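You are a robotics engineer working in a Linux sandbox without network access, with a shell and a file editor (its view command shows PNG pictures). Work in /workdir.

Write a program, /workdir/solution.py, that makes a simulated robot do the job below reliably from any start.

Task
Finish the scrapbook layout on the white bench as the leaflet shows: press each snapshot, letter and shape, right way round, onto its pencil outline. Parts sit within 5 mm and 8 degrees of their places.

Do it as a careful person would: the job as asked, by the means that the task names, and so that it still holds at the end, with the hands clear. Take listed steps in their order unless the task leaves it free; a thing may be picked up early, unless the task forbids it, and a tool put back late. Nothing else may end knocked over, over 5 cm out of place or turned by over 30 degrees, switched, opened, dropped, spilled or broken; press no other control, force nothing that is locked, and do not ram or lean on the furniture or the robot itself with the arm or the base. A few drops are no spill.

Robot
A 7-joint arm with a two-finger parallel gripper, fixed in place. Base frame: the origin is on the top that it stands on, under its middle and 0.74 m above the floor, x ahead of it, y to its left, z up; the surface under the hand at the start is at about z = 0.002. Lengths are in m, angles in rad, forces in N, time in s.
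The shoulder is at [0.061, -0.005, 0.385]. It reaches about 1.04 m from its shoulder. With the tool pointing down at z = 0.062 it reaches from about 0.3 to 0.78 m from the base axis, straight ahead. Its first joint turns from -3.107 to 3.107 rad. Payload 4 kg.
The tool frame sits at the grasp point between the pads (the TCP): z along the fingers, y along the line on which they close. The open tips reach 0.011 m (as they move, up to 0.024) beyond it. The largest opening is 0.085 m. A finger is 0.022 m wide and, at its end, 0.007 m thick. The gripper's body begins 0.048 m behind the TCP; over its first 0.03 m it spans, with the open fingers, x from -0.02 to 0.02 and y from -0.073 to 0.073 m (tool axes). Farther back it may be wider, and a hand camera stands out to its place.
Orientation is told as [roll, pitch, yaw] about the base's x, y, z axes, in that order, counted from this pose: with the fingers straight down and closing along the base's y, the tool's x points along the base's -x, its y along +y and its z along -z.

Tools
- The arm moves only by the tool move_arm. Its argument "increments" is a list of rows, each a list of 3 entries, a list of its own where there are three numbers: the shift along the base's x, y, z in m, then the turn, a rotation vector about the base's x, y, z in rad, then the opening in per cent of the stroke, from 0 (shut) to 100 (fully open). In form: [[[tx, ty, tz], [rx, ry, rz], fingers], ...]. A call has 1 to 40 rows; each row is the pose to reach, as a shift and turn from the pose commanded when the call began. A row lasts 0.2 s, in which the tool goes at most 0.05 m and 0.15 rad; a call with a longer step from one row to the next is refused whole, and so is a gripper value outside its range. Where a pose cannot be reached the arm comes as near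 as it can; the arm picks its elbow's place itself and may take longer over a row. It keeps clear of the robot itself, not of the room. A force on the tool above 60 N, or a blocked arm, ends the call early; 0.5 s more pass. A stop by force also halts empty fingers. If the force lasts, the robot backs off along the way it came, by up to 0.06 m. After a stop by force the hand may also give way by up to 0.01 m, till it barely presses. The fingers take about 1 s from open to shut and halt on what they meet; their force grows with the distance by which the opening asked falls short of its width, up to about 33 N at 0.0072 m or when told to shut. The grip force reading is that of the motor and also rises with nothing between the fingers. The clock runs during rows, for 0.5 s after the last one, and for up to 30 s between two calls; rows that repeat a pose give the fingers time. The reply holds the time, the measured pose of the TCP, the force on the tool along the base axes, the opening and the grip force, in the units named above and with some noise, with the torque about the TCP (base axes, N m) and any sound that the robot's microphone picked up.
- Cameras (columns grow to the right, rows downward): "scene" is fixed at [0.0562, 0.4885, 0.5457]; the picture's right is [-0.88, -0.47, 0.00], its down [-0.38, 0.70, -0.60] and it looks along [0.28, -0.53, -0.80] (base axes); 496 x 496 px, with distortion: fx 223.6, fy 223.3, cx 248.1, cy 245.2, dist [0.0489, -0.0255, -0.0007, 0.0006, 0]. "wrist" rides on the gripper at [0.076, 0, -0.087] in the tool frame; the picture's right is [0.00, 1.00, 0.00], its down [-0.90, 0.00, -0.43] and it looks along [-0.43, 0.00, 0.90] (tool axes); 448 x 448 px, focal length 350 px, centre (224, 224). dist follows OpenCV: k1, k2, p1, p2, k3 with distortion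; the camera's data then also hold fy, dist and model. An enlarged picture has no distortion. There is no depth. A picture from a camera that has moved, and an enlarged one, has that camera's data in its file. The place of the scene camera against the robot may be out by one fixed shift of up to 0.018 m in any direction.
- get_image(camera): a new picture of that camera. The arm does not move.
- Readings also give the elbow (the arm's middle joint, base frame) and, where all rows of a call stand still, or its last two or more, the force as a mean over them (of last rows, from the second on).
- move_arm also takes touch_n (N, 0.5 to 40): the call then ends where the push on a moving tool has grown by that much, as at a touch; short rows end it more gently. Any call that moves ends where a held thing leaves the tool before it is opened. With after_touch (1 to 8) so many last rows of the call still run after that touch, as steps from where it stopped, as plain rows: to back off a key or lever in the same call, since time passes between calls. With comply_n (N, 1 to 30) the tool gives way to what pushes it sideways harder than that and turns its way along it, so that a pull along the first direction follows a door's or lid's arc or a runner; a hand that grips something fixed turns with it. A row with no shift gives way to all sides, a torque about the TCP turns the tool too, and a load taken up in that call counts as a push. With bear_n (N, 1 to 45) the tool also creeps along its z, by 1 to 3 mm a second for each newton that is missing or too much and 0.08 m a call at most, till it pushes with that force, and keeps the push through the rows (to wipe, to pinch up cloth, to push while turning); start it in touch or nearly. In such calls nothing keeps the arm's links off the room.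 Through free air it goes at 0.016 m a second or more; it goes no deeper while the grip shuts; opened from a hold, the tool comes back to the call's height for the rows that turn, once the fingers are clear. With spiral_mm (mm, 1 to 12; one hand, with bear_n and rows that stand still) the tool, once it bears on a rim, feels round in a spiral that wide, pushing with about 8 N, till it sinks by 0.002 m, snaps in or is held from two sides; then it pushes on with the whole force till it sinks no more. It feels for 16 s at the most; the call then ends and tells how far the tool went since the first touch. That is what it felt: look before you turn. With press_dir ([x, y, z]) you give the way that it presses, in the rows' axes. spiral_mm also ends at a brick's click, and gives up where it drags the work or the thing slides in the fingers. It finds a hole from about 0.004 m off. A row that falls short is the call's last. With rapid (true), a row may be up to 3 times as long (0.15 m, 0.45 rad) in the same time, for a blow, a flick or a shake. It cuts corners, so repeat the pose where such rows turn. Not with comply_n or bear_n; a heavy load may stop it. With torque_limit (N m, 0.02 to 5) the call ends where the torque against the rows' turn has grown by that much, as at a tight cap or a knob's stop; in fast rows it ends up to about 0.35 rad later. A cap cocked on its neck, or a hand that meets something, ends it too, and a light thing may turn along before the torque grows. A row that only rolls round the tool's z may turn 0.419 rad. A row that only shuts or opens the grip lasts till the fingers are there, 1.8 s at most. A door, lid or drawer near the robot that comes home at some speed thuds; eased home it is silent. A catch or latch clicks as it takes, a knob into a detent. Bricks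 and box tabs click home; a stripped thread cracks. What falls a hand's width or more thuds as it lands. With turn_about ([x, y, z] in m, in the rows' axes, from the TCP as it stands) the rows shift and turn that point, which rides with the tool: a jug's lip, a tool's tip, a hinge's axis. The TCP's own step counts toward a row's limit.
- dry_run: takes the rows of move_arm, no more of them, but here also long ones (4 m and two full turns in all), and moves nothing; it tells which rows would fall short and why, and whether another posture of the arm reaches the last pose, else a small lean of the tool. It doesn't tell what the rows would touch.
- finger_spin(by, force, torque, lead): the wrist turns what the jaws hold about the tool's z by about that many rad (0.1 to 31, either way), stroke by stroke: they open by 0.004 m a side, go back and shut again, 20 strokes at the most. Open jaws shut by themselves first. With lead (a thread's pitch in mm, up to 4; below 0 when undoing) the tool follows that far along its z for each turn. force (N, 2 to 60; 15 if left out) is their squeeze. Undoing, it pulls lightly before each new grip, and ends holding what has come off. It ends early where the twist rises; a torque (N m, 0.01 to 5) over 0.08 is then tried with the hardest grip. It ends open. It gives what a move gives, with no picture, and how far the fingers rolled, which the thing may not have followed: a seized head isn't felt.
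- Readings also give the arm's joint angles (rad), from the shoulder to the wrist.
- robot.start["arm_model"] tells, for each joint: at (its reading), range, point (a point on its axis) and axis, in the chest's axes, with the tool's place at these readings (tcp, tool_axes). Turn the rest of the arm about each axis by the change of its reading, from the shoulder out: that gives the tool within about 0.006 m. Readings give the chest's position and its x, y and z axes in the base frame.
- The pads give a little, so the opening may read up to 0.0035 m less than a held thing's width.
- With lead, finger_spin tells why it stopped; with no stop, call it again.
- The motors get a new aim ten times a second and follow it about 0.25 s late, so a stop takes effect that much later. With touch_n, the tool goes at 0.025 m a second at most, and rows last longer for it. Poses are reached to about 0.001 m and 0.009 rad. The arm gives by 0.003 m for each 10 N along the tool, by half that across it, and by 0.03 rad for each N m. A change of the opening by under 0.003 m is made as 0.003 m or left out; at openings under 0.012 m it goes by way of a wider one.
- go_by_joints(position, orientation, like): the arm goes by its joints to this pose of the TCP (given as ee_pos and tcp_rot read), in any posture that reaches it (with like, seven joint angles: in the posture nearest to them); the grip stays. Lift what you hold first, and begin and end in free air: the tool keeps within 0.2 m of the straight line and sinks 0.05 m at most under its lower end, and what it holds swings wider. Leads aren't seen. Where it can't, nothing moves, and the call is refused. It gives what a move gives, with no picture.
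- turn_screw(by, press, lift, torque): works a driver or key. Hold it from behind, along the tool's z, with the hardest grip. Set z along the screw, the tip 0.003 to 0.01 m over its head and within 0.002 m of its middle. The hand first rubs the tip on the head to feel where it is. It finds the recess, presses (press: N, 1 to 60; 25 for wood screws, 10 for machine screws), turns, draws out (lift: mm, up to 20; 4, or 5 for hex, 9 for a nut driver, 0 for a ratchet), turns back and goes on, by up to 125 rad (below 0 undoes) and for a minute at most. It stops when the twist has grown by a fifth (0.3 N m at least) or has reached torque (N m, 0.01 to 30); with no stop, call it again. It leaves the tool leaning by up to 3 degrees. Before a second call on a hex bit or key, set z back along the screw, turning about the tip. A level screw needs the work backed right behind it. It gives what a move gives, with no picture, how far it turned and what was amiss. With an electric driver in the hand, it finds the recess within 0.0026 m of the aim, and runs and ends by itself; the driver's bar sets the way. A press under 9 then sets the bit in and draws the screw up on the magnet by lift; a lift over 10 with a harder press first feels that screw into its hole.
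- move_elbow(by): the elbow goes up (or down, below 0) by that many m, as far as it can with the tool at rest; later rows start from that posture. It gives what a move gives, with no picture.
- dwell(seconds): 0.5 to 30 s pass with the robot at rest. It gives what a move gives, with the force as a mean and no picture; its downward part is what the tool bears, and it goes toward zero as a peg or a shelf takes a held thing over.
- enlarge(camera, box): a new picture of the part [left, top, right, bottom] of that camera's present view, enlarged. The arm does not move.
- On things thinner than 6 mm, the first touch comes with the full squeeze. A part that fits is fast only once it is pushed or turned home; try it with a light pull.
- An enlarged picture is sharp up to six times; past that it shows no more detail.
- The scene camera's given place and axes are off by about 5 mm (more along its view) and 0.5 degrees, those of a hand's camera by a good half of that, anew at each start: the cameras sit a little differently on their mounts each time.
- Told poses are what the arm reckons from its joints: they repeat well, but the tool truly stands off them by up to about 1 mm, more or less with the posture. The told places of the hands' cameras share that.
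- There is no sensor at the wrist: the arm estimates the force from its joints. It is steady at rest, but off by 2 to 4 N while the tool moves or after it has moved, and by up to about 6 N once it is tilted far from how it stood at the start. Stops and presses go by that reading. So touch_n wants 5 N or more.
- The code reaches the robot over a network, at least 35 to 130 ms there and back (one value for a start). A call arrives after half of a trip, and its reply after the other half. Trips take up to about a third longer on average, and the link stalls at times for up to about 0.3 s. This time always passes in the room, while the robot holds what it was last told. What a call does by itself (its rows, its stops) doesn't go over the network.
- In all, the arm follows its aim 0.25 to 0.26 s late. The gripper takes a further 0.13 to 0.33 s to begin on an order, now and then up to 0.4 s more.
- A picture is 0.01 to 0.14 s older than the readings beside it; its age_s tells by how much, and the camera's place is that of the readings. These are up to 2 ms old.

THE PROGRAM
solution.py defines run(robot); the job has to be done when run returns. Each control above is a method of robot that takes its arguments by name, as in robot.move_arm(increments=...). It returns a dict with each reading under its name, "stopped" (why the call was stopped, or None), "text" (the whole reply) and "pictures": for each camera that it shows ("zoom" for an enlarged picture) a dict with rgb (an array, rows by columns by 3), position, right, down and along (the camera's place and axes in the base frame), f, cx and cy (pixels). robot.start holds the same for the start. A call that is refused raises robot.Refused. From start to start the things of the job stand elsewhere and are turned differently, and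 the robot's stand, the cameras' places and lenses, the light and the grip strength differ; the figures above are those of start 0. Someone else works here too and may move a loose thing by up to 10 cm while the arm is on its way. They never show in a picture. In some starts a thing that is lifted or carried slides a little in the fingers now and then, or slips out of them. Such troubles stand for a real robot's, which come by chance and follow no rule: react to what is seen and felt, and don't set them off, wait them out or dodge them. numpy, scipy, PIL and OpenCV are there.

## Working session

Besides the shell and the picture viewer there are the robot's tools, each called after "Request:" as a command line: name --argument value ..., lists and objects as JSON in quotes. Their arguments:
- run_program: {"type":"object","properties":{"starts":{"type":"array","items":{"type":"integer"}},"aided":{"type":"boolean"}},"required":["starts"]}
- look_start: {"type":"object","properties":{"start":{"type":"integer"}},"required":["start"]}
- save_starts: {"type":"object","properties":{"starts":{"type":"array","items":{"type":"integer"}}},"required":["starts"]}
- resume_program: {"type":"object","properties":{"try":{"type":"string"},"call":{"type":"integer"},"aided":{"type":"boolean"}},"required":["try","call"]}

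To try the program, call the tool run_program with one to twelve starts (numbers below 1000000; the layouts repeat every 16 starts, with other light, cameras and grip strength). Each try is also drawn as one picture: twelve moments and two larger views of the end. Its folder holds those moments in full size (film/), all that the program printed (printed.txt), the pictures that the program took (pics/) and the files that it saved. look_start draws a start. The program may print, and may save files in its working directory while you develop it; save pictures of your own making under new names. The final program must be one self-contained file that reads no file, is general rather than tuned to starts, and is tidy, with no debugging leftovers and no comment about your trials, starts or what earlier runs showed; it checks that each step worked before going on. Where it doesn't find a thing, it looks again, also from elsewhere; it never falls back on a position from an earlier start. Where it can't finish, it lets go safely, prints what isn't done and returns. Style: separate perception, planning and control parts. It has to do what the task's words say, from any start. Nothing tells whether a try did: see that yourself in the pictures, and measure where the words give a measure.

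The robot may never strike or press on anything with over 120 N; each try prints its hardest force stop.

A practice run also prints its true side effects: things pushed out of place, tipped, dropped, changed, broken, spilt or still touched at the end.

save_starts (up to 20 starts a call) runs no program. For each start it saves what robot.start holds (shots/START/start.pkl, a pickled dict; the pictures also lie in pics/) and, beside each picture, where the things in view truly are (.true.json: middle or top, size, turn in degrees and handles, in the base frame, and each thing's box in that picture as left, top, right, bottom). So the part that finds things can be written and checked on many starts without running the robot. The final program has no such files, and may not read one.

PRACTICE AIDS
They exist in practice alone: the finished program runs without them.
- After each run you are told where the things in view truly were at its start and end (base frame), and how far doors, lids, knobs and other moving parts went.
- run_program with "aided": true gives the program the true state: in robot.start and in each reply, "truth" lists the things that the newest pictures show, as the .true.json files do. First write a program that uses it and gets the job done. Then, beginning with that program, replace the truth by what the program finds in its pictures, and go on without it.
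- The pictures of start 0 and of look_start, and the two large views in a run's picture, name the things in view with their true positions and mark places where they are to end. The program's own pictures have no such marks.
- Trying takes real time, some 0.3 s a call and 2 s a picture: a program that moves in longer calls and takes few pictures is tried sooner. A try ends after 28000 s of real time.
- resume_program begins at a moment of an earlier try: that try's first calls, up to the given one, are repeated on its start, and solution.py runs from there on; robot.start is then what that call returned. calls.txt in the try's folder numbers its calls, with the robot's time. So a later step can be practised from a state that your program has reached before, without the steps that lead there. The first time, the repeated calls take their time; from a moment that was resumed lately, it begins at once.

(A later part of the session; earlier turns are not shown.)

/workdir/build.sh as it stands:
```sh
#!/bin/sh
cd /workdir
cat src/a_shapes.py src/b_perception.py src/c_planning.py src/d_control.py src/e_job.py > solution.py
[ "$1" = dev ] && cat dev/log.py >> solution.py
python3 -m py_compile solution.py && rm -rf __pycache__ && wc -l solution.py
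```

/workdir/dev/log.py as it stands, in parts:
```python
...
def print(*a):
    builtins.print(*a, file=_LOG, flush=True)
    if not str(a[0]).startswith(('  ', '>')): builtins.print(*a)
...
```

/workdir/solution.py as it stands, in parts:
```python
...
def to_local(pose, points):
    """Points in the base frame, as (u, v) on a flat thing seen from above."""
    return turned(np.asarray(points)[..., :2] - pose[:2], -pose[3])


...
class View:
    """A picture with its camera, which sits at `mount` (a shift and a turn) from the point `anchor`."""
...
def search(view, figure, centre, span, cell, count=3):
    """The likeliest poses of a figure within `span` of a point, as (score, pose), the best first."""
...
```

```bash
cd /workdir && ls runs/029_start1013 runs/029_start1013/film | head -40; cat runs/029_start1013/printed.txt; wc -l runs/029_start1013/calls.txt; ls dev; cat dev/log.py; cat dev/drop.py
```

```text
runs/029_start1013:
calls.txt
film
film.png
pics
printed.txt
solution.py

runs/029_start1013/film:
00_0s.png
01_37s.png
02_105s.png
03_148s.png
04_207s.png
05_286s.png
06_449s.png
07_615s.png
08_767s.png
09_899s.png
10_1107s.png
11_1269s.png
While laying the letter P: stopped in row 13: the held thing left the tool; the commanded pose is now the measured one
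While laying the letter U: stopped in row 12: the held thing left the tool; the commanded pose is now the measured one
While laying the flower: stopped in row 3: the held thing left the tool; the commanded pose is now the measured one
While laying the flower: stopped in row 7: the held thing left the tool; the commanded pose is now the measured one
While laying the heart: stopped in row 14: the held thing left the tool; the commanded pose is now the measured one
While laying the heart: the fingers get at the heart from no side
All parts are pressed onto their outlines.
990 runs/029_start1013/calls.txt
base.py
cal0.py
drop.py
e1.py
e2.py
e3.py
e4.py
end.py
glyphs.pkl
kin.py
lg.sh
log.py
m0.npy
model0.py
model1.py
outlines.pkl
rows.pkl
sheet.npy
show.py
t1.py
t10.py
t11.py
t12.py
t13.py
t14.py
t2.py
t3.py
t4.py
t5.py
t6.py
t7.py
t8.py
t9.py
x1.py
x2.py
x3.py
x4.py
x5.py


# ---- development logging ----
import pickle, time, traceback
np.set_printoptions(precision=4, suppress=True, linewidth=220)
_TRUTH = {}
import builtins
_LOG = open('log.txt', 'w')
_CUR = [None]
def print(*a):
    builtins.print(*a, file=_LOG, flush=True)
    if not str(a[0]).startswith(('  ', '>')): builtins.print(*a)
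class _Spy:
    def __init__(s, robot):
        s._r = robot; s.start = robot.start; s.Refused = robot.Refused; s.n = 0; s.last = None; s.store = []
    def __getattr__(s, name):
        f = getattr(s._r, name)
        def call(**kw):
            s.n += 1
            try: r = f(**kw)
            except s.Refused as e:
                print(f'  REFUSED #{s.n} {name} {kw if name == "go_by_joints" else ""} {e}'); raise
            t = r.get('truth'); tr = ''
            if t:
                for x in (t if isinstance(t, list) else t['things']):
                    o = _TRUTH.get(x['name'])
                    if o and np.linalg.norm(np.subtract(o['centre'], x['centre'])) > 0.0025 and (_CUR[0] is None or _true(_CUR[0]) is not o):
                        print('  TRUTH moved', x['name'], o['centre'], o['yaw'], '->', x['centre'], x['yaw'], x['tilt'])
                    _TRUTH[x['name']] = x
            if name in ('move_arm', 'go_by_joints'):
                s.last = {k: r[k] for k in ('ee_pos', 'tcp_rot', 'gripper_width')}
                extra = [x for x in r['text'].split('\n') if not x.startswith(('t:','ee_pos','tcp_rot','ft_force','torque','gripper_w','grasp_f','joint','elbow','chest','stopped in row','mean force'))]
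                print(f"  #{s.n} t{r['t']} " + (f"n{len(kw['increments'])}{'T' if 'touch_n' in kw else ''}" if name == 'move_arm' else 'J%.2f' % abs(np.subtract(kw['like'], r['joint angles'])).max()), r['ee_pos'], r['tcp_rot'], 'F', r['ft_force'], 'w', r['gripper_width'], r['grasp_force'], 'q', np.round(r['joint angles'], 2).tolist(), 'el', round(r['elbow'][2], 2), (r['stopped'] or '')[:70], extra or '', 'T' if t else '')
            elif name == 'dry_run':
                if 'every row is in reach' not in r['text']: print(f'  #{s.n} dry', len(kw['increments']), r['text'][:400])
            else:
                s.store.append((s.n, name, {c: {k: v for k, v in p.items() if k != 'rgb'} for c, p in r['pictures'].items()}, s.last)); print(f'  #{s.n} pic {name}'); cv2.imwrite(f'p{s.n:04d}.png', list(r['pictures'].values())[0]['rgb'][..., ::-1])
            return r
        return call
def _true(part):
    n = part.name.lower()
    key = 'foam sticker ' + n[-1] if n.startswith('letter') else n.split()[0] + ' framed' if 'snapshot' in n else 'foam ' + n
    for k, t in _TRUTH.items():
        if k.endswith(key) or k.startswith(key): return t
_bs = best_sighting
def _err(part, pose):
    t = _true(part)
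    if not t: return ''
    return 'err ' + str(np.round([1e3*(pose[0]-t['centre'][0]), 1e3*(pose[1]-t['centre'][1]), 1e3*(pose[2]-t['foot_top_z'][1]), np.degrees(wrapped(pose[3]-np.radians(t['yaw'])))], 1)) + f" tilt {t['tilt']}"
def best_sighting(view, part, guess, span, free):
    s = _bs(view, part, guess, span, free)
    print(f'    sight{len(free)} {part.name} {s.pose} like {s.likeness:.2f} share {s.edge_share:.2f} dguess', np.round((s.pose-guess)[:4]*[1e3,1e3,1e3,57.3],1), _err(part, s.pose))
    return s
_tri = triangulate
def triangulate(part, glimpses):
    p = _tri(part, glimpses); print(f'    triang {part.name} {p} tiltdeg {np.degrees(np.linalg.norm(p[4:])):.1f}', _err(part, p)); return p
_cal = calibrate
def calibrate(*a):
    r = _cal(*a); print('    calibrate', a[1][0][:4], a[1][1][:4], '->', r[0], 'mount', np.round(r[1], 6).tolist(), r[2]); return r
def _wrap(name):
    f = getattr(Job, name)
    def g(self, *a, **k):
        if name in ('approach',): _CUR[0] = None
        if name in ('grasp',): _CUR[0] = a[0]
        print('>', name, *[getattr(x, 'name', None) or (f'grip {np.degrees(x.grip.angle):.0f} twist {x.twist:.2f} lean {x.lean} tip {x.tip*1e3:.1f}' if isinstance(x, Hold) else '') for x in a])
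        return f(self, *a, **k)
    setattr(Job, name, g)
for _n in ('find_sheet', 'survey', 'review', 'lay', 'put_aside', 'push', 'approach', 'grasp', 'carry', 'press', 'let_go', 'withdraw'): _wrap(_n)
_run = run
def run(robot):
    spy = _Spy(robot); t = time.time()
    try: _run(spy)
    except Exception: print(traceback.format_exc())
    print('real', round(time.time() - t), 'cpu', round(time.process_time()), 'calls', spy.n)
    pickle.dump(spy.store, open('store.pkl', 'wb'))


# ---- development: let each part fall once on its way, to exercise the recovery ----
_mh, _dropped, _rng = Job.move_holding, set(), [None]
def _dropping(self, path, step):
    if _rng[0] is None: _rng[0] = np.random.default_rng(int(self.cameras.robot.start['pictures']['wrist']['rgb'].sum()) + SEED)
    part = _CUR[0]
    if len(path) > 5 and part not in _dropped and np.linalg.norm(path[-1][:2] - path[0][:2]) > 0.05:
        _dropped.add(part)
        k = int(_rng[0].integers(2, len(path) - 1))
        self.arm.follow(path[:k], step)
        self.arm.set_fingers(self.arm.width + 0.008)
        print('DROP', part.name, k, np.round(1e3 * to_local(self.bench.sheet, self.arm.hand)))
        raise Setback('dropped for the test')
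    return _mh(self, path, step)
Job.move_holding = _dropping
SEED = 0
```

```bash
cd /workdir && grep -n "left the tool" runs/029_start1013/calls.txt | cut -c1-200; sed -n '840,990p' runs/029_start1013/calls.txt | cut -c1-150; ls runs/029_start1013/pics | tail -90 | tr '\n' ' '
```

```text
840 1074.6 s enlarge
841 1080.1 s go_by_joints
842 1081.1 s move_arm
843 1081.2 s get_image
844 1081.2 s enlarge
845 1081.8 s enlarge
846 1082.2 s enlarge
847 1082.6 s enlarge
848 1086.2 s go_by_joints
849 1087.2 s move_arm
850 1087.3 s get_image
851 1087.9 s enlarge
852 1089.8 s enlarge
853 1090.8 s enlarge
854 1091.1 s enlarge
855 1092.1 s enlarge
856 1092.5 s enlarge
857 1092.8 s enlarge
858 1095.5 s move_arm
859 1095.6 s get_image
860 1095.7 s enlarge
861 1096.3 s enlarge
862 1102.1 s move_arm
863 1102.1 s get_image
864 1102.8 s enlarge
865 1104.1 s enlarge
866 1105.6 s enlarge
867 1105.9 s enlarge
868 1106.8 s enlarge
869 1107.8 s enlarge
870 1113.5 s go_by_joints
871 1114.4 s move_arm
872 1114.5 s get_image
873 1114.5 s enlarge
874 1114.9 s enlarge
875 1118.3 s go_by_joints
876 1119.3 s move_arm
877 1119.3 s get_image
878 1120.0 s enlarge
879 1121.2 s enlarge
880 1121.5 s enlarge
881 1121.8 s enlarge
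882 1125.1 s go_by_joints
883 1126.0 s move_arm
884 1126.1 s get_image
885 1126.8 s enlarge
886 1130.5 s go_by_joints
887 1131.5 s move_arm
888 1131.5 s get_image
889 1132.2 s enlarge
890 1138.8 s go_by_joints
891 1140.3 s move_arm
892 1141.5 s move_arm
893 1144.2 s move_arm
894 1147.0 s move_arm
895 1147.9 s move_arm
896 1149.1 s move_arm
897 1150.3 s move_arm
898 1153.1 s go_by_joints
899 1155.2 s move_arm
900 1155.3 s get_image
901 1156.0 s enlarge
902 1160.0 s go_by_joints
903 1161.0 s move_arm
904 1161.0 s get_image
905 1161.1 s enlarge
906 1165.2 s go_by_joints
907 1166.1 s move_arm
908 1166.3 s get_image
909 1167.1 s enlarge
910 1168.1 s enlarge
911 1169.2 s enlarge
912 1173.5 s go_by_joints
913 1174.5 s move_arm
914 1174.5 s get_image
915 1174.6 s enlarge
916 1175.0 s enlarge
917 1175.6 s enlarge
918 1186.9 s go_by_joints
919 1188.4 s move_arm
920 1189.6 s move_arm
921 1192.3 s move_arm
922 1194.2 s move_arm
923 1195.2 s move_arm
924 1196.6 s move_arm
925 1197.7 s move_arm
926 1200.3 s go_by_joints
927 1201.8 s move_arm
928 1201.8 s get_image
929 1202.5 s enlarge
930 1205.9 s go_by_joints
931 1206.9 s move_arm
932 1206.9 s get_image
933 1207.0 s enlarge
934 1210.3 s go_by_joints
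935 1211.3 s move_arm
936 1211.4 s get_image
937 1212.1 s enlarge
938 1213.0 s enlarge
939 1214.1 s enlarge
940 1222.2 s go_by_joints
941 1223.2 s move_arm
942 1223.2 s get_image
943 1223.3 s enlarge
944 1223.7 s enlarge
945 1224.3 s enlarge
946 1227.4 s move_arm
947 1227.4 s get_image
948 1227.8 s dry_run
949 1228.9 s move_arm
950 1230.7 s move_arm
951 1231.8 s move_arm
952 1233.0 s move_arm
953 1234.7 s move_arm
954 1236.0 s move_arm
955 1238.2 s move_arm
956 1238.2 s get_image
957 1239.7 s move_arm
958 1241.6 s move_arm
959 1242.7 s move_arm
960 1243.9 s move_arm
961 1245.0 s move_arm
962 1245.1 s get_image
963 1246.8 s move_arm
964 1248.0 s move_arm
965 1249.1 s move_arm
966 1250.8 s move_arm
967 1251.8 s move_arm
968 1252.7 s move_arm
969 1253.7 s move_arm
970 1254.8 s move_arm
971 1256.0 s move_arm
972 1257.3 s move_arm
973 1257.4 s get_image
974 1260.0 s go_by_joints
975 1261.0 s move_arm
976 1261.0 s get_image
977 1263.2 s enlarge
978 1263.8 s enlarge
979 1264.3 s enlarge
980 1264.8 s enlarge
981 1265.1 s enlarge
982 1265.3 s enlarge
983 1265.5 s enlarge
984 1265.8 s enlarge
985 1266.0 s enlarge
986 1266.3 s enlarge
987 1266.6 s enlarge
988 1266.7 s enlarge
989 1268.1 s move_arm
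990 1269.1 s move_arm
911_zoom.json 911_zoom.png 912_zoom.json 912_zoom.png 913_zoom.json 913_zoom.png 916_wrist.json 916_wrist.png 917_zoom.json 917_zoom.png 918_zoom.json 918_zoom.png 921_wrist.json 921_wrist.png 922_zoom.json 922_zoom.png 923_zoom.json 923_zoom.png 924_zoom.json 924_zoom.png 925_zoom.json 925_zoom.png 926_zoom.json 926_zoom.png 928_zoom.json 928_zoom.png 931_wrist.json 931_wrist.png 932_zoom.json 932_zoom.png 933_zoom.json 933_zoom.png 936_wrist.json 936_wrist.png 937_zoom.json 937_zoom.png 938_zoom.json 938_zoom.png 939_zoom.json 939_zoom.png 940_zoom.json 940_zoom.png 943_wrist.json 943_wrist.png 944_zoom.json 944_zoom.png 947_wrist.json 947_wrist.png 948_zoom.json 948_zoom.png 959_wrist.json 959_wrist.png 960_zoom.json 960_zoom.png 963_wrist.json 963_wrist.png 964_zoom.json 964_zoom.png 968_wrist.json 968_wrist.png 969_zoom.json 969_zoom.png 970_zoom.json 970_zoom.png 971_zoom.json 971_zoom.png 974_wrist.json 974_wrist.png 975_zoom.json 975_zoom.png 976_zoom.json 976_zoom.png 977_zoom.json 977_zoom.png 988_wrist.json 988_wrist.png 989_zoom.json 989_zoom.png 992_wrist.json 992_wrist.png 993_zoom.json 993_zoom.png 996_wrist.json 996_wrist.png 997_zoom.json 997_zoom.png 998_zoom.json 998_zoom.png 999_zoom.json 999_zoom.png 
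```

```bash
cd /workdir && ./build.sh dev
```

```text
1663 solution.py
```

Request:
run_program --starts '[1013]' --aided true

```text
start 1013: the program ran to its end; ended at 1008 s after 811 calls; force stops 0; side effects: none; picture: runs/030_start1013/film.png
truly, at the start (base frame, m): foam sticker c middle [0.318, 0.411, 0.014], turned -90.0 degrees; foam sticker r middle [0.396, 0.477, 0.014], turned -90.0 degrees; foam sticker o middle [0.24, 0.345, 0.014], turned -90.0 degrees; foam sticker p middle [0.318, 0.477, 0.014], turned -90.0 degrees; foam sticker f middle [0.24, 0.477, 0.014], turned -90.0 degrees; foam sticker u middle [0.396, 0.411, 0.014], turned -90.0 degrees; foam sticker n middle [0.318, 0.345, 0.014], turned -90.0 degrees; teal framed snapshot middle [0.39, -0.162, 0.014], turned -90.0 degrees; pink framed snapshot middle [0.27, -0.115, 0.014], turned -90.0 degrees; green framed snapshot middle [0.27, -0.21, 0.014], turned -90.0 degrees; red foam heart middle [0.237, 0.411, 0.014], turned -90.0 degrees; blue foam flower middle [0.396, 0.345, 0.015], turned -90.0 degrees; scrapbook layout leaflet middle [0.581, 0.122, 0.133], turned -91.0 degrees
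truly, at the end (base frame, m): foam sticker c middle [0.416, 0.225, 0.008], turned -87.0 degrees; foam sticker r middle [0.417, 0.185, 0.008], turned -91.0 degrees; foam sticker o middle [0.417, 0.145, 0.008], turned -90.0 degrees; foam sticker p middle [0.417, 0.107, 0.008], turned -90.0 degrees; foam sticker f middle [0.206, 0.093, 0.008], turned -90.0 degrees; foam sticker u middle [0.204, 0.053, 0.008], turned -90.0 degrees; foam sticker n middle [0.204, 0.012, 0.008], turned -90.0 degrees; teal framed snapshot middle [0.31, 0.208, 0.007], turned -90.0 degrees; pink framed snapshot middle [0.308, 0.119, 0.007], turned -90.0 degrees; green framed snapshot middle [0.309, 0.034, 0.007], turned -90.0 degrees; red foam heart middle [0.415, 0.021, 0.007], turned -90.0 degrees; blue foam flower middle [0.204, 0.209, 0.008], turned -90.0 degrees; pencil marked layout sheet middle [0.31, 0.12, 0.004], turned -90.0 degrees; scrapbook layout leaflet middle [0.581, 0.122, 0.133], turned -91.0 degrees
While laying the letter C: stopped in row 3: the held thing left the tool; the commanded pose is now the measured one
While laying the flower: stopped in row 10: the held thing left the tool; the commanded pose is now the measured one
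While laying the flower: stopped in row 4: the held thing left the tool; the commanded pose is now the measured one
While laying the heart: stopped in row 14: the held thing left the tool; the commanded pose is now the measured one
While laying the heart: the fingers met something beside it
All parts are pressed onto their outlines.
real 1212 cpu 148 calls 811
```

```bash
cd /workdir && n=$(grep -n "> lay red\|> lay heart" runs/030_start1013/log.txt | head -1 | cut -d: -f1); tail -n +$n runs/030_start1013/log.txt | grep -v "pic \|sight\| J0\." | cut -c1-190 | sed 's/ q \[.*//' | head -90
```

```text
> lay heart
> approach heart 
  #574 t748.0 n2 [0.2454, 0.4123, 0.0881] [0.0, 0.005, 3.138] F [-0.4, -0.1, 0.5] w 0.0564 0.0
> grasp heart grip 0 twist -7.85 lean 0.0 tip 0.5
  #577 t749.5 n3 [0.2458, 0.4116, 0.0484] [-0.005, 0.002, 3.14] F [1.3, -1.2, 0.6] w 0.0564 0.0
  #578 t751.3 n6T [0.2462, 0.4111, 0.0339] [-0.005, 0.002, 3.14] F [0.6, -1.0, 0.1] w 0.0564 0.1
  #579 t752.4 n3 [0.2463, 0.4117, 0.0346] [-0.002, 0.004, 3.14] F [0.4, 0.9, 4.1] w 0.0376 17.8
  #580 t753.2 n3 [0.2462, 0.4112, 0.0341] [0.0, 0.002, 3.14] F [0.2, 0.8, 0.0] w 0.0432 0.6
  #581 t754.8 n3 [0.2461, 0.4111, 0.0334] [0.0, 0.002, 3.14] F [0.6, 0.4, 0.5] w 0.0492 0.0
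  #582 t755.9 n3 [0.2461, 0.4111, 0.0337] [0.0, 0.002, 3.14] F [0.9, 0.1, 1.4] w 0.0404 3.0
  #583 t757.1 n3 [0.2461, 0.4111, 0.0337] [0.0, 0.002, 3.14] F [0.8, 0.0, 1.6] w 0.0404 3.1
> carry heart grip 0 twist -7.85 lean 0.0 tip 0.5 
  #584 t758.2 n3 [0.2456, 0.4104, 0.0521] [0.0, 0.004, 3.14] F [0.3, 0.3, -0.4] w 0.0404 2.9
  #585 t761.4 n19 [0.3815, 0.112, 0.0523] [-0.003, -0.002, 3.138] F [-0.2, 1.2, 0.6] w 0.0492 0.0
  #586 t762.5 n3 [0.3811, 0.1119, 0.0521] [-0.002, -0.002, 3.138] F [-0.1, 2.8, 0.2] w 0.0388 0.1
  #587 t763.9 n4 [0.3818, 0.1122, 0.0778] [-0.002, -0.002, 3.138] F [0.7, 0.9, 0.0] w 0.0388 0.2
  #588 t765.6 n3 [0.3807, 0.1118, 0.0779] [-0.002, -0.002, 3.138] F [1.3, 0.8, 0.7] w 0.0 18.6
  #589 t767.4 n3 [0.3816, 0.1119, 0.0778] [-0.001, -0.002, 3.136] F [0.5, 2.1, 0.5] w 0.0432 0.0
> survey  
  #591 t771.5 n2 [0.3442, 0.1143, 0.2882] [0.0, 0.295, 3.079] F [-0.8, 0.9, 1.1] w 0.0848 0.2
  #595 t779.9 n2 [0.3546, 0.1994, 0.2947] [-0.002, 0.005, -1.396] F [1.3, 1.1, 2.0] w 0.0848 0.0
    triang heart [0.3613 0.1559 0.0112 4.5554 0.0197 0.0939] tiltdeg 5.5 err [ 3.3  0.9 -7.8  0. ] tilt 15
  #599 t784.2 n2 [0.3676, 0.1189, 0.2851] [0.003, 0.299, -1.4] F [0.7, 1.1, -0.2] w 0.0848 0.0
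  #604 t791.2 n2 [0.2987, 0.235, 0.2779] [0.006, -0.098, -1.4] F [-0.1, -0.6, -0.6] w 0.0848 0.1
    triang pink snapshot [ 0.3099  0.1199  0.0062  4.6977 -0.0271 -0.0049] tiltdeg 1.6 err [ 1.9 -0.1 -3.8  0.2] tilt 0
    triang teal snapshot [ 0.3118  0.209   0.0069  4.708  -0.04   -0.0013] tiltdeg 2.3 err [ 2.8  1.  -3.1 -0.3] tilt 0
While laying the heart: stopped in row 14: the held thing left the tool; the commanded pose is now the measured one
> let_go
  #608 t793.4 n3 [0.2987, 0.2351, 0.2779] [0.006, -0.098, -1.401] F [-0.1, -0.6, -0.5] w 0.0848 0.1
> lay heart
> approach heart 
  #610 t800.2 n2 [0.3608, 0.1554, 0.0821] [0.002, 0.101, 2.986] F [0.4, 0.3, 0.5] w 0.056 0.0
> grasp heart grip 0 twist -7.85 lean 0.1 tip 0.4
  #613 t801.7 n3 [0.3637, 0.1544, 0.0419] [-0.006, 0.096, 2.944] F [0.9, 0.9, 0.1] w 0.056 0.0
  #614 t803.6 n5T [0.364, 0.1541, 0.0305] [-0.004, 0.096, 2.944] F [0.0, -0.1, 0.9] w 0.056 0.0
  #615 t804.9 n2T [0.3639, 0.1541, 0.0303] [0.005, 0.1, 2.945] F [0.4, 0.2, 0.7] w 0.056 0.6
  #616 t806.0 n3 [0.3639, 0.1541, 0.0303] [0.005, 0.1, 2.945] F [0.3, 0.0, 0.7] w 0.056 0.2
  #617 t807.8 n6 [0.3637, 0.1539, 0.0787] [-0.007, 0.103, 2.945] F [1.0, 0.6, -0.3] w 0.056 0.0
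  #618 t808.9 n3 [0.3638, 0.1539, 0.0786] [-0.007, 0.103, 2.945] F [1.0, 0.6, -0.3] w 0.0048 1.1
  #619 t810.1 n3 [0.364, 0.1543, 0.0786] [0.002, 0.099, 2.944] F [0.4, -0.5, 0.1] w 0.0 18.2
  #620 t812.0 n3 [0.364, 0.1546, 0.0787] [0.002, 0.101, 2.944] F [0.6, -0.3, 0.2] w 0.0428 0.1
> survey  
  #621 t814.2 n8 [0.3284, 0.1635, 0.2875] [-0.002, 0.298, 2.878] F [-0.3, 0.6, 0.7] w 0.0852 0.1
  #625 t825.4 n2 [0.3012, 0.1965, 0.2897] [-0.005, -0.103, -0.595] F [0.1, 0.7, -0.1] w 0.0852 0.1
    triang heart [0.3609 0.1559 0.01   4.5709 0.0464 0.0501] tiltdeg 3.9 err [ 2.9  0.9 -9.   0.9] tilt 14
  #629 t829.2 n2 [0.3753, 0.1213, 0.2836] [-0.002, 0.298, -1.194] F [0.4, 0.3, 0.8] w 0.0852 0.1
  #634 t836.1 n2 [0.2844, 0.2316, 0.2776] [-0.002, -0.101, -1.199] F [1.0, 0.4, 1.3] w 0.0852 0.0
    triang pink snapshot [ 0.3098  0.1197  0.0057  4.6955 -0.0315  0.    ] tiltdeg 1.8 err [ 1.8 -0.3 -4.3  0. ] tilt 0
    triang teal snapshot [ 0.3117  0.2089  0.0064  4.7077 -0.0521 -0.    ] tiltdeg 3.0 err [ 1.7  0.9 -3.6 -0.3] tilt 0
While laying the heart: the fingers met something beside it
> let_go
  #638 t838.4 n3 [0.2845, 0.2317, 0.2777] [0.0, -0.101, -1.199] F [1.0, 0.5, 1.4] w 0.0852 0.1
> survey 
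  #640 t841.5 n2 [0.3257, 0.366, 0.2878] [0.005, 0.305, -1.202] F [0.5, -1.0, 1.4] w 0.0852 0.2
  #662 t856.4 n2 [0.377, 0.1845, 0.2855] [-0.002, 0.3, -1.196] F [0.0, 0.2, -0.5] w 0.0852 0.1
    triang teal snapshot [ 0.311   0.2087  0.0081  4.7053 -0.023   0.0073] tiltdeg 1.4 err [ 1.   0.7 -1.9 -0.4] tilt 0
    triang letter C [ 0.418   0.2259  0.008   4.765  -0.0272 -0.0313] tiltdeg 2.4 err [ 2.   0.9 -3.   0. ] tilt 0
  #667 t862.2 n2 [0.2889, -0.1896, 0.288] [-0.002, 0.295, -2.199] F [0.8, 0.0, 1.6] w 0.0852 0.1
  #683 t873.9 n2 [0.2431, -0.0123, 0.2848] [-0.003, 0.3, -1.997] F [0.8, 0.3, 0.7] w 0.0852 0.1
    triang green snapshot [ 0.3102  0.0329  0.0085  4.7083  0.0155 -0.0091] tiltdeg 1.0 err [ 1.2 -1.1 -1.5 -0.2] tilt 0
    triang letter N [0.2051 0.0116 0.0084 4.7029 0.0242 0.0037] tiltdeg 1.4 err [ 1.1 -0.4 -2.6 -0.5] tilt 0
  #688 t878.2 n2 [0.2955, 0.0864, 0.2876] [0.0, 0.298, -1.997] F [1.3, 0.6, 1.4] w 0.0852 0.1
  #699 t889.0 n2 [0.3598, 0.2229, 0.272] [-0.005, -0.203, -1.998] F [0.0, -0.6, 0.2] w 0.0852 0.0
    triang pink snapshot [ 0.3105  0.1195  0.007   4.693  -0.0192  0.0096] tiltdeg 1.2 err [ 2.5 -0.5 -3.  -0.1] tilt 0
    triang letter P [ 0.4204  0.1066  0.0074  4.7066 -0.0368 -0.0153] tiltdeg 2.3 err [ 3.4 -0.4 -3.6 -0.3] tilt 0
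    triang letter O [ 0.4201  0.1452  0.0073  4.7423 -0.0379 -0.0381] tiltdeg 3.1 err [ 3.1  0.2 -3.7  1.7] tilt 0
    triang letter R [ 0.4202  0.1846  0.0075  4.6954 -0.0245 -0.0262] tiltdeg 2.1 err [ 3.2 -0.4 -3.5  0. ] tilt 0
    triang letter U [ 0.2059  0.052   0.006   4.7102 -0.0375  0.0104] tiltdeg 2.2 err [ 1.9  0.  -5.  -0.1] tilt 0
    triang letter F [ 0.2074  0.0932  0.0063  4.7022 -0.0399  0.0144] tiltdeg 2.4 err [ 1.4  0.2 -4.7 -0.6] tilt 0
    triang flower [ 0.2066  0.2094  0.0075  4.704   0.006  -0.0083] tiltdeg 0.6 err [ 2.6  0.4 -4.5 -0.5] tilt 0
    triang heart [ 0.3616  0.1552  0.011   4.5526 -0.0194  0.12  ] tiltdeg 7.0 err [ 3.6  0.2 -8.  -0.2] tilt 14
  #710 t895.2 n2 [0.1973, 0.4867, 0.2873] [0.0, 0.3, -1.998] F [-0.3, 0.1, 0.7] w 0.0852 0.1
  #714 t900.0 n2 [0.3974, 0.4862, 0.2882] [-0.002, 0.306, -1.998] F [0.2, -0.1, 1.5] w 0.0852 0.1
  #717 t905.2 n2 [0.1971, 0.2873, 0.2881] [0.002, 0.3, -1.998] F [-1.0, -0.6, 0.8] w 0.0852 0.0
  #723 t911.0 n2 [0.396, 0.2864, 0.2886] [-0.002, 0.3, -2.004] F [1.0, 0.3, 0.5] w 0.0852 0.1
  #731 t916.7 n2 [0.2089, 0.1114, 0.2902] [0.002, 0.197, -1.8] F [-1.0, 0.2, -0.3] w 0.0852 0.0
  #736 t928.9 n2 [0.2119, 0.0556, 0.2866] [-0.005, 0.098, 1.878] F [-0.1, 1.2, 1.2] w 0.0852 0.2
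    triang letter U [ 0.2057  0.0522  0.0078  4.7118 -0.0264  0.0108] tiltdeg 1.6 err [ 1.7  0.2 -3.2 -0. ] tilt 0
    triang letter F [ 0.2072  0.0933  0.0075  4.7015  0.0153 -0.0006] tiltdeg 0.9 err [ 1.2  0.3 -3.5 -0.6] tilt 0
> lay heart
> approach heart 
  #741 t934.5 n2 [0.3614, 0.1552, 0.0828] [0.004, -0.005, 1.412] F [0.2, 0.4, 0.2] w 0.0432 0.0
> grasp heart grip 90 twist -9.42 lean 0.0 tip -0.4
  #744 t936.0 n3 [0.3591, 0.1558, 0.0431] [0.004, -0.005, 1.403] F [1.0, -0.9, 0.5] w 0.0432 0.0
  #745 t937.7 n6T [0.3596, 0.1562, 0.0278] [0.004, -0.005, 1.403] F [0.2, 0.6, -0.7] w 0.0432 0.1
  #746 t938.9 n3 [0.3596, 0.1564, 0.0279] [-0.009, -0.002, 1.403] F [0.2, -0.7, 0.3] w 0.0268 7.3
  #747 t940.1 n3 [0.3587, 0.1563, 0.0282] [-0.002, 0.002, 1.403] F [-0.6, -0.9, 1.2] w 0.0292 8.1
  #748 t941.8 n3 [0.3584, 0.1561, 0.0284] [-0.002, 0.002, 1.403] F [1.0, 0.0, 0.8] w 0.0272 2.9
  #749 t943.7 n3 [0.3584, 0.1561, 0.0285] [-0.002, 0.002, 1.403] F [1.6, 0.1, 0.4] w 0.0296 5.8
  #750 t944.9 n3 [0.3583, 0.1561, 0.0286] [-0.002, 0.002, 1.403] F [1.1, 0.2, 0.5] w 0.0272 4.5
```

```bash
cd /workdir && grep -n "calibrate" runs/030_start1013/log.txt | cut -c1-260; n=$(grep -n "> lay letter P" runs/030_start1013/log.txt | head -1 | cut -d: -f1); m=$(grep -n "> lay letter C" runs/030_start1013/log.txt | head -1 | cut -d: -f1); sed -n "${n},${m}p" runs/030_start1013/log.txt | grep -v "pic " | cut -c1-190 | sed 's/ q \[.*//' | head -90
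```

```text
18:    calibrate [0.3138 0.121  0.0006 4.7124] [0.3107 0.1208 0.0001 4.7112] -> [0.3123 0.1201 0.0037 4.7118 0.     0.    ] mount [0.00138, -0.030099, -0.113419, -0.001145, 0.00231, 0.000339] 0.10952380952380958
29:    calibrate [0.3123 0.1201 0.0037 4.7118] [0.3123 0.1201 0.0037 4.7118] -> [0.3113 0.1203 0.0037 4.7087 0.     0.    ] mount [0.001735, -0.030279, -0.113876, -0.002605, 0.000525, 0.003603] 0.15407407407407403
> lay letter P
> approach letter P 
  #152 t234.8 J0.01 [0.3203, 0.4833, 0.0886] [0.004, -0.002, -1.581] F [1.4, 0.6, 0.4] w 0.0848 0.1
  #153 t236.2 n2 [0.3204, 0.4825, 0.0897] [-0.003, 0.002, -1.573] F [0.9, 0.9, 0.0] w 0.052 0.1
    sight3 letter P [0.3196 0.4795 0.0177 4.7068 0.     0.    ] like 0.98 share 0.95 dguess [-0.8  1.6  0.  -0. ] err [ 1.6  2.5 -0.3 -0.3] tilt 0
> grasp letter P grip 90 twist -6.28 lean 0.0 tip 0.5
  #156 t237.9 n4 [0.3199, 0.4836, 0.049] [-0.003, 0.002, -1.573] F [0.6, -0.9, 0.9] w 0.052 0.1
  #157 t239.7 n6T [0.3193, 0.4843, 0.0341] [-0.005, 0.002, -1.573] F [1.1, -1.0, 1.4] w 0.052 0.0
  #158 t240.8 n3 [0.3192, 0.4844, 0.0345] [-0.005, 0.002, -1.573] F [-0.5, 0.0, 1.9] w 0.0368 3.7
  #159 t242.0 n3 [0.3192, 0.4844, 0.0345] [-0.005, 0.002, -1.573] F [-0.4, 0.3, 2.1] w 0.0368 3.2
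> carry letter P grip 90 twist -6.28 lean 0.0 tip 0.5 
  #160 t243.2 n3 [0.3194, 0.484, 0.0524] [0.004, 0.005, -1.573] F [1.0, -0.6, -0.4] w 0.0368 4.0
  #161 t247.2 n17 [0.4181, 0.1136, 0.053] [-0.001, -0.004, -1.573] F [1.1, -1.3, 1.5] w 0.0368 3.3
    sight3 letter P [0.4181 0.1109 0.0367 4.7096 0.     0.    ] like 0.79 share 0.39 dguess [0.1 2.4 0.  0.1] err [ 1.1  3.9  1.7 -0.2] tilt 5
  #163 t248.6 n3 [0.4183, 0.1137, 0.0371] [-0.001, -0.004, -1.573] F [0.4, 0.1, 0.1] w 0.0368 3.8
  #164 t250.5 n5T [0.4185, 0.1137, 0.027] [-0.001, -0.004, -1.573] F [2.3, -0.1, 0.6] w 0.036 4.2
  #165 t251.7 n3 [0.4185, 0.1137, 0.027] [-0.001, -0.004, -1.573] F [1.7, 0.4, -0.3] w 0.052 0.1
  #166 t252.8 n3 [0.4181, 0.1136, 0.0415] [-0.001, -0.004, -1.573] F [0.4, -0.6, -0.1] w 0.052 0.0
  #167 t254.2 n4 [0.4186, 0.114, 0.082] [0.007, -0.002, -1.572] F [1.5, -0.3, 0.7] w 0.052 0.1
    sight3 letter P [0.4194 0.1094 0.0107 4.7078 0.     0.    ] like 0.98 share 0.97 dguess [ 1.4  0.8  0.  -0. ] err [ 2.4  2.4 -0.3 -0.3] tilt 0
> press letter P
  #169 t256.0 n2 [0.4188, 0.1091, 0.0593] [0.0, 0.007, -1.572] F [0.2, -0.9, -0.4] w 0.0 18.8
  #170 t257.1 n3 [0.4192, 0.1094, 0.043] [0.002, -0.002, -1.573] F [0.0, -0.5, 0.4] w 0.0 19.1
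  #171 t258.3 n3 [0.4192, 0.1094, 0.043] [0.003, -0.002, -1.573] F [0.0, -0.4, 0.4] w 0.0 18.5
  #172 t259.9 n5T [0.4192, 0.1097, 0.0347] [0.002, -0.002, -1.573] F [1.1, 0.2, 0.9] w 0.0 12.8
  #173 t260.9 n2 [0.4193, 0.1097, 0.0346] [0.003, -0.002, -1.573] F [0.5, -0.3, 5.1] w 0.0 13.2
  #174 t261.8 n2 [0.4193, 0.1097, 0.0346] [0.003, -0.002, -1.573] F [0.1, -0.5, 7.5] w 0.0 13.3
  #175 t262.8 n2 [0.4194, 0.1097, 0.0345] [0.003, -0.002, -1.573] F [-0.4, -0.6, 9.9] w 0.0 12.7
  #176 t263.9 n3 [0.4196, 0.1096, 0.0345] [-0.004, 0.0, -1.572] F [-0.9, -0.1, 9.5] w 0.0 13.7
  #177 t265.1 n3 [0.4195, 0.1094, 0.045] [-0.004, 0.002, -1.572] F [0.5, -0.7, -1.3] w 0.0 18.5
  #178 t266.4 n4 [0.4195, 0.1091, 0.0858] [-0.002, 0.002, -1.572] F [0.9, 0.3, -0.2] w 0.0516 0.1
    sight3 letter P [0.4193 0.1092 0.0107 4.7091 0.     0.    ] like 0.98 share 0.98 dguess [-0.  -0.1  0.   0.1] err [ 2.3  2.2 -0.3 -0.2] tilt 0
> lay letter O
> approach letter O 
  #180 t269.9 J0.03 [0.2411, 0.3455, 0.0885] [0.0, -0.005, -1.602] F [0.6, 0.0, 1.2] w 0.0516 0.1
  #181 t270.9 n2 [0.2423, 0.3458, 0.0895] [-0.001, 0.006, -1.602] F [0.3, -0.5, -1.0] w 0.0516 0.0
    sight3 letter O [0.2414 0.3477 0.0177 4.7024 0.     0.    ] like 0.98 share 0.93 dguess [-0.3  2.   0.   1.2] err [ 1.4  2.7 -0.3 -0.6] tilt 0
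> grasp letter O grip 90 twist -6.28 lean 0.0 tip 0.5
  #184 t272.4 n4 [0.2421, 0.3475, 0.0493] [0.003, 0.004, -1.582] F [0.6, 0.5, 0.5] w 0.0516 0.1
  #185 t274.2 n6T [0.2412, 0.3479, 0.034] [0.003, 0.004, -1.582] F [0.6, 0.3, 0.8] w 0.0516 0.0
  #186 t275.7 n3 [0.2412, 0.348, 0.0342] [-0.005, 0.002, -1.581] F [0.9, 0.5, 1.8] w 0.0364 3.1
  #187 t276.9 n3 [0.2412, 0.348, 0.0343] [-0.005, 0.002, -1.581] F [1.0, 0.5, 1.8] w 0.0364 3.9
> carry letter O grip 90 twist -6.28 lean 0.0 tip 0.5 
  #188 t278.1 n3 [0.2415, 0.3478, 0.0526] [0.003, 0.003, -1.581] F [1.2, -0.9, -1.2] w 0.0364 3.0
  #189 t281.2 n12 [0.4185, 0.1479, 0.0531] [0.003, 0.003, -1.574] F [1.2, 0.8, -0.4] w 0.0364 2.9
    sight3 letter O [0.4189 0.1482 0.0367 4.6526 0.     0.    ] like 0.79 share 0.76 dguess [ 0.7 -0.1  0.  -3.2] err [ 1.9  3.2 -0.3 -3.4] tilt 1
  #191 t282.5 n3 [0.4177, 0.1477, 0.0367] [0.003, 0.003, -1.573] F [1.2, -1.5, 1.5] w 0.0364 3.3
  #192 t284.4 n5T [0.4181, 0.1482, 0.027] [0.003, 0.003, -1.573] F [0.3, 0.4, 0.1] w 0.0364 3.2
  #193 t285.6 n3 [0.4182, 0.1482, 0.0269] [-0.005, 0.0, -1.572] F [-0.4, 0.5, -1.5] w 0.0524 0.0
  #194 t286.7 n3 [0.4173, 0.1479, 0.0419] [-0.005, 0.0, -1.572] F [0.2, -0.3, 1.3] w 0.0524 0.1
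  #195 t288.1 n4 [0.4179, 0.1483, 0.0819] [-0.005, 0.0, -1.572] F [0.8, -0.4, -0.1] w 0.0524 0.1
    sight3 letter O [0.4189 0.1477 0.0107 4.7073 0.     0.    ] like 0.98 share 1.00 dguess [ 0.8 -0.5  0.  -0.1] err [ 1.9  1.7 -0.3 -0.3] tilt 0
> press letter O
  #197 t289.8 n2 [0.419, 0.1475, 0.0594] [0.0, 0.004, -1.573] F [-0.1, -0.1, 0.3] w 0.0 18.2
  #198 t290.9 n3 [0.4187, 0.1473, 0.0429] [0.0, 0.004, -1.573] F [0.1, 1.7, 0.1] w 0.0 18.4
  #199 t292.1 n3 [0.4188, 0.1474, 0.0431] [0.0, 0.004, -1.573] F [0.1, 1.7, 0.1] w 0.0 18.2
  #200 t293.7 n5T [0.4198, 0.1482, 0.0344] [0.0, 0.004, -1.573] F [0.5, 0.3, 1.1] w 0.0 13.6
  #201 t294.7 n2 [0.4195, 0.1482, 0.0344] [0.002, 0.004, -1.573] F [2.2, 0.5, 2.9] w 0.0 12.9
  #202 t295.6 n2 [0.4194, 0.1481, 0.0343] [0.003, 0.004, -1.572] F [1.8, 0.2, 7.5] w 0.0 13.6
  #203 t296.6 n2 [0.4194, 0.1482, 0.0342] [0.002, 0.002, -1.572] F [-0.1, -0.3, 10.4] w 0.0 13.5
  #204 t297.7 n3 [0.4195, 0.1482, 0.0342] [0.002, 0.004, -1.572] F [0.0, -0.3, 10.4] w 0.0 12.3
  #205 t298.9 n3 [0.4187, 0.1476, 0.0453] [0.0, 0.003, -1.572] F [0.9, -0.8, -0.3] w 0.0 18.0
  #206 t300.2 n4 [0.4192, 0.148, 0.0859] [-0.002, -0.002, -1.573] F [-0.1, 0.8, -0.6] w 0.0524 0.1
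    sight3 letter O [0.419  0.1478 0.0107 4.7058 0.     0.    ] like 0.98 share 0.97 dguess [ 0.   0.1  0.  -0.1] err [ 2.   1.8 -0.3 -0.4] tilt 0
> lay letter R
> approach letter R 
  #208 t303.5 J0.01 [0.3981, 0.4817, 0.0887] [0.0, 0.002, -1.574] F [-0.9, 0.5, 0.2] w 0.052 0.1
  #209 t304.5 n2 [0.3994, 0.4818, 0.0888] [0.0, 0.002, -1.574] F [1.5, 0.5, 0.4] w 0.052 0.1
    sight3 letter R [0.3978 0.4794 0.0177 4.7111 0.     0.    ] like 0.98 share 0.93 dguess [-0.8  1.7  0.   0.1] err [ 1.8  2.4 -0.3 -0.1] tilt 0
> grasp letter R grip 90 twist -6.28 lean 0.0 tip 0.5
  #212 t306.2 n4 [0.3979, 0.4828, 0.0491] [0.0, 0.002, -1.574] F [1.0, 0.2, 0.2] w 0.052 0.1
  #213 t307.9 n6T [0.3982, 0.4835, 0.034] [0.0, 0.002, -1.574] F [0.3, -0.8, 0.4] w 0.052 0.0
  #214 t310.3 n3 [0.3985, 0.4836, 0.0341] [0.0, -0.007, -1.574] F [1.8, -0.4, -0.2] w 0.0388 3.2
  #215 t311.9 n3 [0.3987, 0.4834, 0.0344] [0.0, -0.007, -1.574] F [1.2, 0.5, 0.1] w 0.0388 0.9
  #216 t313.6 n3 [0.3986, 0.4834, 0.0345] [0.0, -0.007, -1.574] F [1.3, 0.2, 0.1] w 0.0368 3.7
  #217 t314.8 n3 [0.3985, 0.4837, 0.0347] [0.0, -0.007, -1.574] F [1.3, 0.2, 0.0] w 0.0364 3.8
> carry letter R grip 90 twist -6.28 lean 0.0 tip 0.5 
  #218 t315.9 n3 [0.3987, 0.4838, 0.0533] [0.0, -0.007, -1.574] F [1.4, 0.8, -1.4] w 0.0364 3.0
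  #219 t319.1 n13 [0.4181, 0.1924, 0.0526] [0.0, -0.004, -1.574] F [1.1, 1.0, -1.2] w 0.0364 3.0
    sight3 letter R [0.4184 0.1875 0.0367 4.7144 0.     0.    ] like 0.78 share 0.73 dguess [ 0.1 -0.7  0.   0.3] err [1.4 3.5 0.7 1.1] tilt 0
  #221 t320.5 n3 [0.418, 0.1929, 0.0366] [0.0, -0.005, -1.583] F [0.9, 0.2, 0.3] w 0.0364 3.4
  #222 t322.4 n5T [0.4182, 0.193, 0.0267] [0.002, -0.005, -1.583] F [0.4, -1.3, 0.1] w 0.0364 3.9
  #223 t323.5 n3 [0.4182, 0.193, 0.0267] [0.002, -0.005, -1.583] F [0.5, -1.1, -0.6] w 0.0524 0.0
  #224 t324.6 n3 [0.4181, 0.1932, 0.0419] [0.002, -0.005, -1.583] F [1.0, -0.3, 0.1] w 0.0524 0.0
  #225 t325.8 n3 [0.4182, 0.1932, 0.082] [0.002, -0.003, -1.583] F [0.1, 1.0, 0.3] w 0.0524 0.0
    sight3 letter R [0.4191 0.1869 0.0107 4.697  0.     0.    ] like 0.98 share 0.96 dguess [ 0.8 -1.3  0.  -0.7] err [ 2.1  1.9 -0.3  0.1] tilt 0
> press letter R
  #227 t327.6 n2 [0.419, 0.1866, 0.0596] [-0.002, 0.002, -1.581] F [-0.6, 0.7, 0.5] w 0.0 16.9
  #228 t328.7 n3 [0.4188, 0.1865, 0.0426] [-0.002, 0.0, -1.583] F [-0.2, 0.2, -0.8] w 0.0 16.8
  #229 t329.9 n3 [0.4189, 0.187, 0.0426] [-0.002, 0.002, -1.581] F [0.0, -0.1, 0.1] w 0.0 17.0
```

```bash
cd /workdir && for d in runs/02[5-9]_* runs/030*; do [ -f $d/store.pkl ] && echo $d $(grep -c " err " $d/log.txt) $(grep -c "sight3" $d/log.txt); done; cat dev/base.py | head -40; sed -n 1,60p dev/t14.py
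```

```text
runs/025_start17 0 89
runs/025_start18 0 85
runs/025_start20 0 83
runs/025_start22 0 86
runs/025_start23 0 83
runs/025_start25 0 91
runs/026_start0 116 80
runs/026_start15 132 87
runs/026_start17 123 81
runs/026_start18 116 80
runs/026_start23 219 95
runs/026_start25 120 81
runs/027_start1 116 80
runs/027_start15 116 80
runs/027_start18 119 83
runs/027_start23 120 81
runs/027_start25 120 81
runs/027_start7 119 83
runs/028_start12 371 116
runs/028_start14 244 107
runs/028_start3 218 95
runs/028_start9 207 102
runs/030_start1013 309 88
import numpy as np, cv2, pickle
from scipy.spatial.transform import Rotation as Rot
R0=np.diag([-1.,1.,-1.])
def rpy2R(r): return Rot.from_euler('xyz',r).as_matrix()@R0
def R2rpy(R): return Rot.from_matrix(R@R0).as_euler('xyz')
class A:
    def __init__(s,robot):
        s.r=robot; s.last=robot.start; s.grip=100; s.pics={}
    @property
    def p(s): return np.array(s.last['ee_pos'])
    @property
    def R(s): return rpy2R(s.last['tcp_rot'])
    def rows(s,p,R,grip=None,step=0.04,rstep=0.12):
        g=s.grip if grip is None else grip
        d=np.array(p)-s.p; w=Rot.from_matrix(R@s.R.T).as_rotvec()
        n=int(max(1,np.ceil(np.linalg.norm(d)/step),np.ceil(np.linalg.norm(w)/rstep)))
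        return [[(d*k/n).tolist(),(w*k/n).tolist(),g] for k in range(1,n+1)]
    def go(s,p,R=None,grip=None,step=0.04,hold=1,**kw):
        R=s.R if R is None else R
        rows=s.rows(p,R,grip,step); rows+= [rows[-1]]*hold
        s.grip=rows[-1][2]
        s.last=s.r.move_arm(increments=rows,**kw)
        l=s.last
        print('go',np.round(p,4),'->',l['ee_pos'],l['tcp_rot'],'F',l['ft_force'],'w',l['gripper_width'],l['grasp_force'],'stop',l['stopped'],'t',l['t'])
        return s.last
    def pic(s,name,cam='wrist',box=None):
        r=s.r.get_image(camera=cam) if box is None else s.r.enlarge(camera=cam,box=box)
        p=r['pictures'][cam if box is None else 'zoom']
        p=dict(p); p['ee_pos']=s.last['ee_pos']; p['tcp_rot']=s.last['tcp_rot']
        s.pics[name]=p
        return r
    def save(s): pickle.dump(s.pics,open('pics.pkl','wb'))
def YT(yaw,tilt): return Rot.from_euler('ZY',[yaw,tilt]).as_matrix()@R0
class B(A):
    def __init__(s,robot):
        super().__init__(robot); s.yaw=s.last['tcp_rot'][2]; s.tilt=0.
    def to(s,p,yaw=None,tilt=None,grip=None,step=0.04,hold=1,**kw):
        yaw=s.yaw if yaw is None else yaw; tilt=s.tilt if tilt is None else tilt
        g=s.grip if grip is None else grip
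        d=np.array(p)-s.p
import re,glob,collections,sys,numpy as np
c=collections.Counter(); s=collections.defaultdict(list)
for f in sorted(glob.glob('runs/0*_start*/log.txt')):
    run=int(f[5:8])
    if run<int(sys.argv[1]): continue
    L=open(f).read().split('\n')
    for i,l in enumerate(L):
        m=re.match(r'> carry (.*) grip (\d+) twist (\S+) lean (\S+) tip (\S+)',l)
        if not m: continue
        key=('snap' if 'snap' in m.group(1) else 'foam', float(m.group(5))<0)
        c[key]+=1
        for j,k in enumerate(L[i+1:i+40]):
            if k.startswith('>') or k.startswith('DROP'): break
            if 'left the tool' in k or 'slipped' in k:
                s[key].append((f[5:-8],m.group(1),m.group(2),m.group(4),m.group(5),j)); break
for k in c: 
    print(k,c[k],len(s[k]))
    for x in s[k]: print('   ',x)
```

```bash
cd /workdir && ./build.sh >/dev/null && cat > dev/reg_data.py <<'EOF'
import re,glob,pickle,numpy as np,cv2,sys
sys.path.insert(0,'/workdir')
import solution as S
SHEETS=[(0.31,0.12,-90),(0.31,0.17,-90),(0.31,0.02,-90),(0.375,-0.064,-135)]
num=lambda s: np.array([float(x) for x in re.findall(r'-?\d+\.?\d*(?:e-?\d+)?',s)])
def load(pattern):
    out=[]
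    for d in sorted(glob.glob(pattern)):
        try: store={n:(pics,last) for n,name,pics,last in pickle.load(open(d+'/store.pkl','rb'))}
        except FileNotFoundError: continue
        ctx=None; pic=None; k=0; laid=[]; w=None; hold=None
        for l in open(d+'/log.txt'):
            if l.startswith('>'):
                ctx=l.split()[1]; k=0
                if ctx=='carry': hold=int(re.search(r'grip (\d+)',l).group(1))
            m=re.search(r'calibrate .* -> \[(.*)\] mount \[(.*)\]',l)
            if m: sheet=num(m.group(1)); mount=num(m.group(2))
            m=re.match(r'  #(\d+) pic (\w+)',l)
            if m: pic=int(m.group(1)) if m.group(2)=='get_image' else None
            m=re.match(r'    sight3 (.*?) \[(.*?)\] like (\S+) share (\S+) dguess \[(.*?)\] err \[(.*?)\] tilt (\d+)',l)
            if m and pic and ctx in('carry','press'):
                name=m.group(1); pose=num(m.group(2)); err=num(m.group(6))
                kind='held' if ctx=='carry' and k==0 else 'laid'
                k+=1
                true=np.array([pose[0]-err[0]/1e3,pose[1]-err[1]/1e3,pose[2]-err[2]/1e3,pose[3]-np.radians(err[3])])
                ts=min(SHEETS,key=lambda s:np.hypot(s[0]-sheet[0],s[1]-sheet[1]))
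                pics,last=store[pic]
                if 'wrist' in pics and float(m.group(3))>0.7:
                    out.append(dict(run=d,n=pic,kind=kind,ctx=ctx,name=name,pose=pose,true=true,sheet=sheet,mount=mount,true_sheet=np.array([ts[0],ts[1],0.004,np.radians(ts[2]),0,0]),cam=pics['wrist'],last=last,hold=hold,tilt=int(m.group(7))))
                pic=None
    return out
def view_of(r):
    p=dict(r['cam']); p['rgb']=cv2.imread(f"{r['run']}/p{r['n']:04d}.png")[...,::-1]
    return S.View(p,r['last']['ee_pos'],r['mount'])
if __name__=='__main__':
    D=load('runs/02[678]_*')+load('runs/030*')
    pickle.dump(D,open('dev/reg.pkl','wb'))
    import collections
    for kind in('laid','held'):
        for run in sorted({r['run'] for r in D}):
            e=np.array([1e3*(S.to_local(r['sheet'],r['pose'])-S.to_local(r['true_sheet'],r['true'])) for r in D if r['run']==run and r['kind']==kind])
            print(kind,run,len(e),'mean',e.mean(0).round(1),'sd',e.std(0).round(1),'max',np.linalg.norm(e,axis=1).max().round(1))
EOF
python3 dev/reg_data.py
```

```text
laid runs/026_start0 24 mean [-0.1 -0.2] sd [0.4 0.4] max 0.9
laid runs/026_start15 26 mean [-0.1  0. ] sd [0.7 0.5] max 1.6
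laid runs/026_start17 24 mean [-0.2  0.2] sd [0.5 0.3] max 1.0
laid runs/026_start18 24 mean [0.3 0. ] sd [0.5 0.4] max 1.2
laid runs/026_start23 27 mean [-0.   0.1] sd [0.6 0.4] max 1.1
laid runs/026_start25 24 mean [ 0.1 -0.1] sd [0.5 0.4] max 1.1
laid runs/027_start1 24 mean [ 0.2 -0.2] sd [0.3 0.3] max 1.2
laid runs/027_start15 24 mean [-0.  -0.2] sd [0.7 0.5] max 1.4
laid runs/027_start18 25 mean [-0.2  0.3] sd [0.2 0.5] max 1.2
laid runs/027_start23 24 mean [-0.2  0.2] sd [0.4 0.3] max 0.9
laid runs/027_start25 24 mean [-0.1 -0.1] sd [0.3 0.4] max 1.0
laid runs/027_start7 25 mean [-0.3  0.2] sd [0.6 0.4] max 1.5
laid runs/028_start12 30 mean [0.2 0.3] sd [0.7 0.5] max 1.5
laid runs/028_start14 27 mean [0.2 0.2] sd [0.5 0.5] max 1.3
laid runs/028_start3 25 mean [0.4 0. ] sd [0.4 0.5] max 1.7
laid runs/028_start9 28 mean [ 0.3 -0.3] sd [0.5 0.6] max 1.8
laid runs/030_start1013 25 mean [-0.1  0.3] sd [1.5 0.9] max 2.7
held runs/026_start0 12 mean [-0.2 -0. ] sd [0.3 0.6] max 1.2
held runs/026_start15 13 mean [-0.3  0.2] sd [1.1 1.3] max 3.4
held runs/026_start17 12 mean [-0.1  0.4] sd [0.6 0.7] max 2.1
held runs/026_start18 12 mean [0.3 0.2] sd [0.5 0.6] max 1.3
held runs/026_start23 13 mean [-0.6  0.7] sd [1.2 1.2] max 3.4
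held runs/026_start25 11 mean [-0.  -0.1] sd [0.9 0.6] max 1.8
held runs/027_start1 12 mean [ 0.1 -0.3] sd [0.7 0.5] max 1.4
held runs/027_start15 12 mean [-0.3  0.2] sd [1. 1.] max 2.2
held runs/027_start18 13 mean [-0.5  0.2] sd [0.8 0.7] max 1.9
held runs/027_start23 12 mean [-0.4  0.5] sd [0.6 0.5] max 1.5
held runs/027_start25 12 mean [-0.4 -0. ] sd [0.9 0.5] max 2.5
held runs/027_start7 13 mean [-0.6  0.3] sd [1.3 1. ] max 3.1
held runs/028_start12 12 mean [0.4 0.5] sd [1.  1.1] max 3.8
held runs/028_start14 10 mean [0.1 0.3] sd [1.4 0.6] max 3.3
held runs/028_start3 13 mean [ 0.6 -0.1] sd [1.1 0.5] max 3.4
held runs/028_start9 14 mean [ 0.3 -0.2] sd [1.3 1. ] max 2.9
held runs/030_start1013 12 mean [0.1 0.2] sd [2.7 1.1] max 5.6
```

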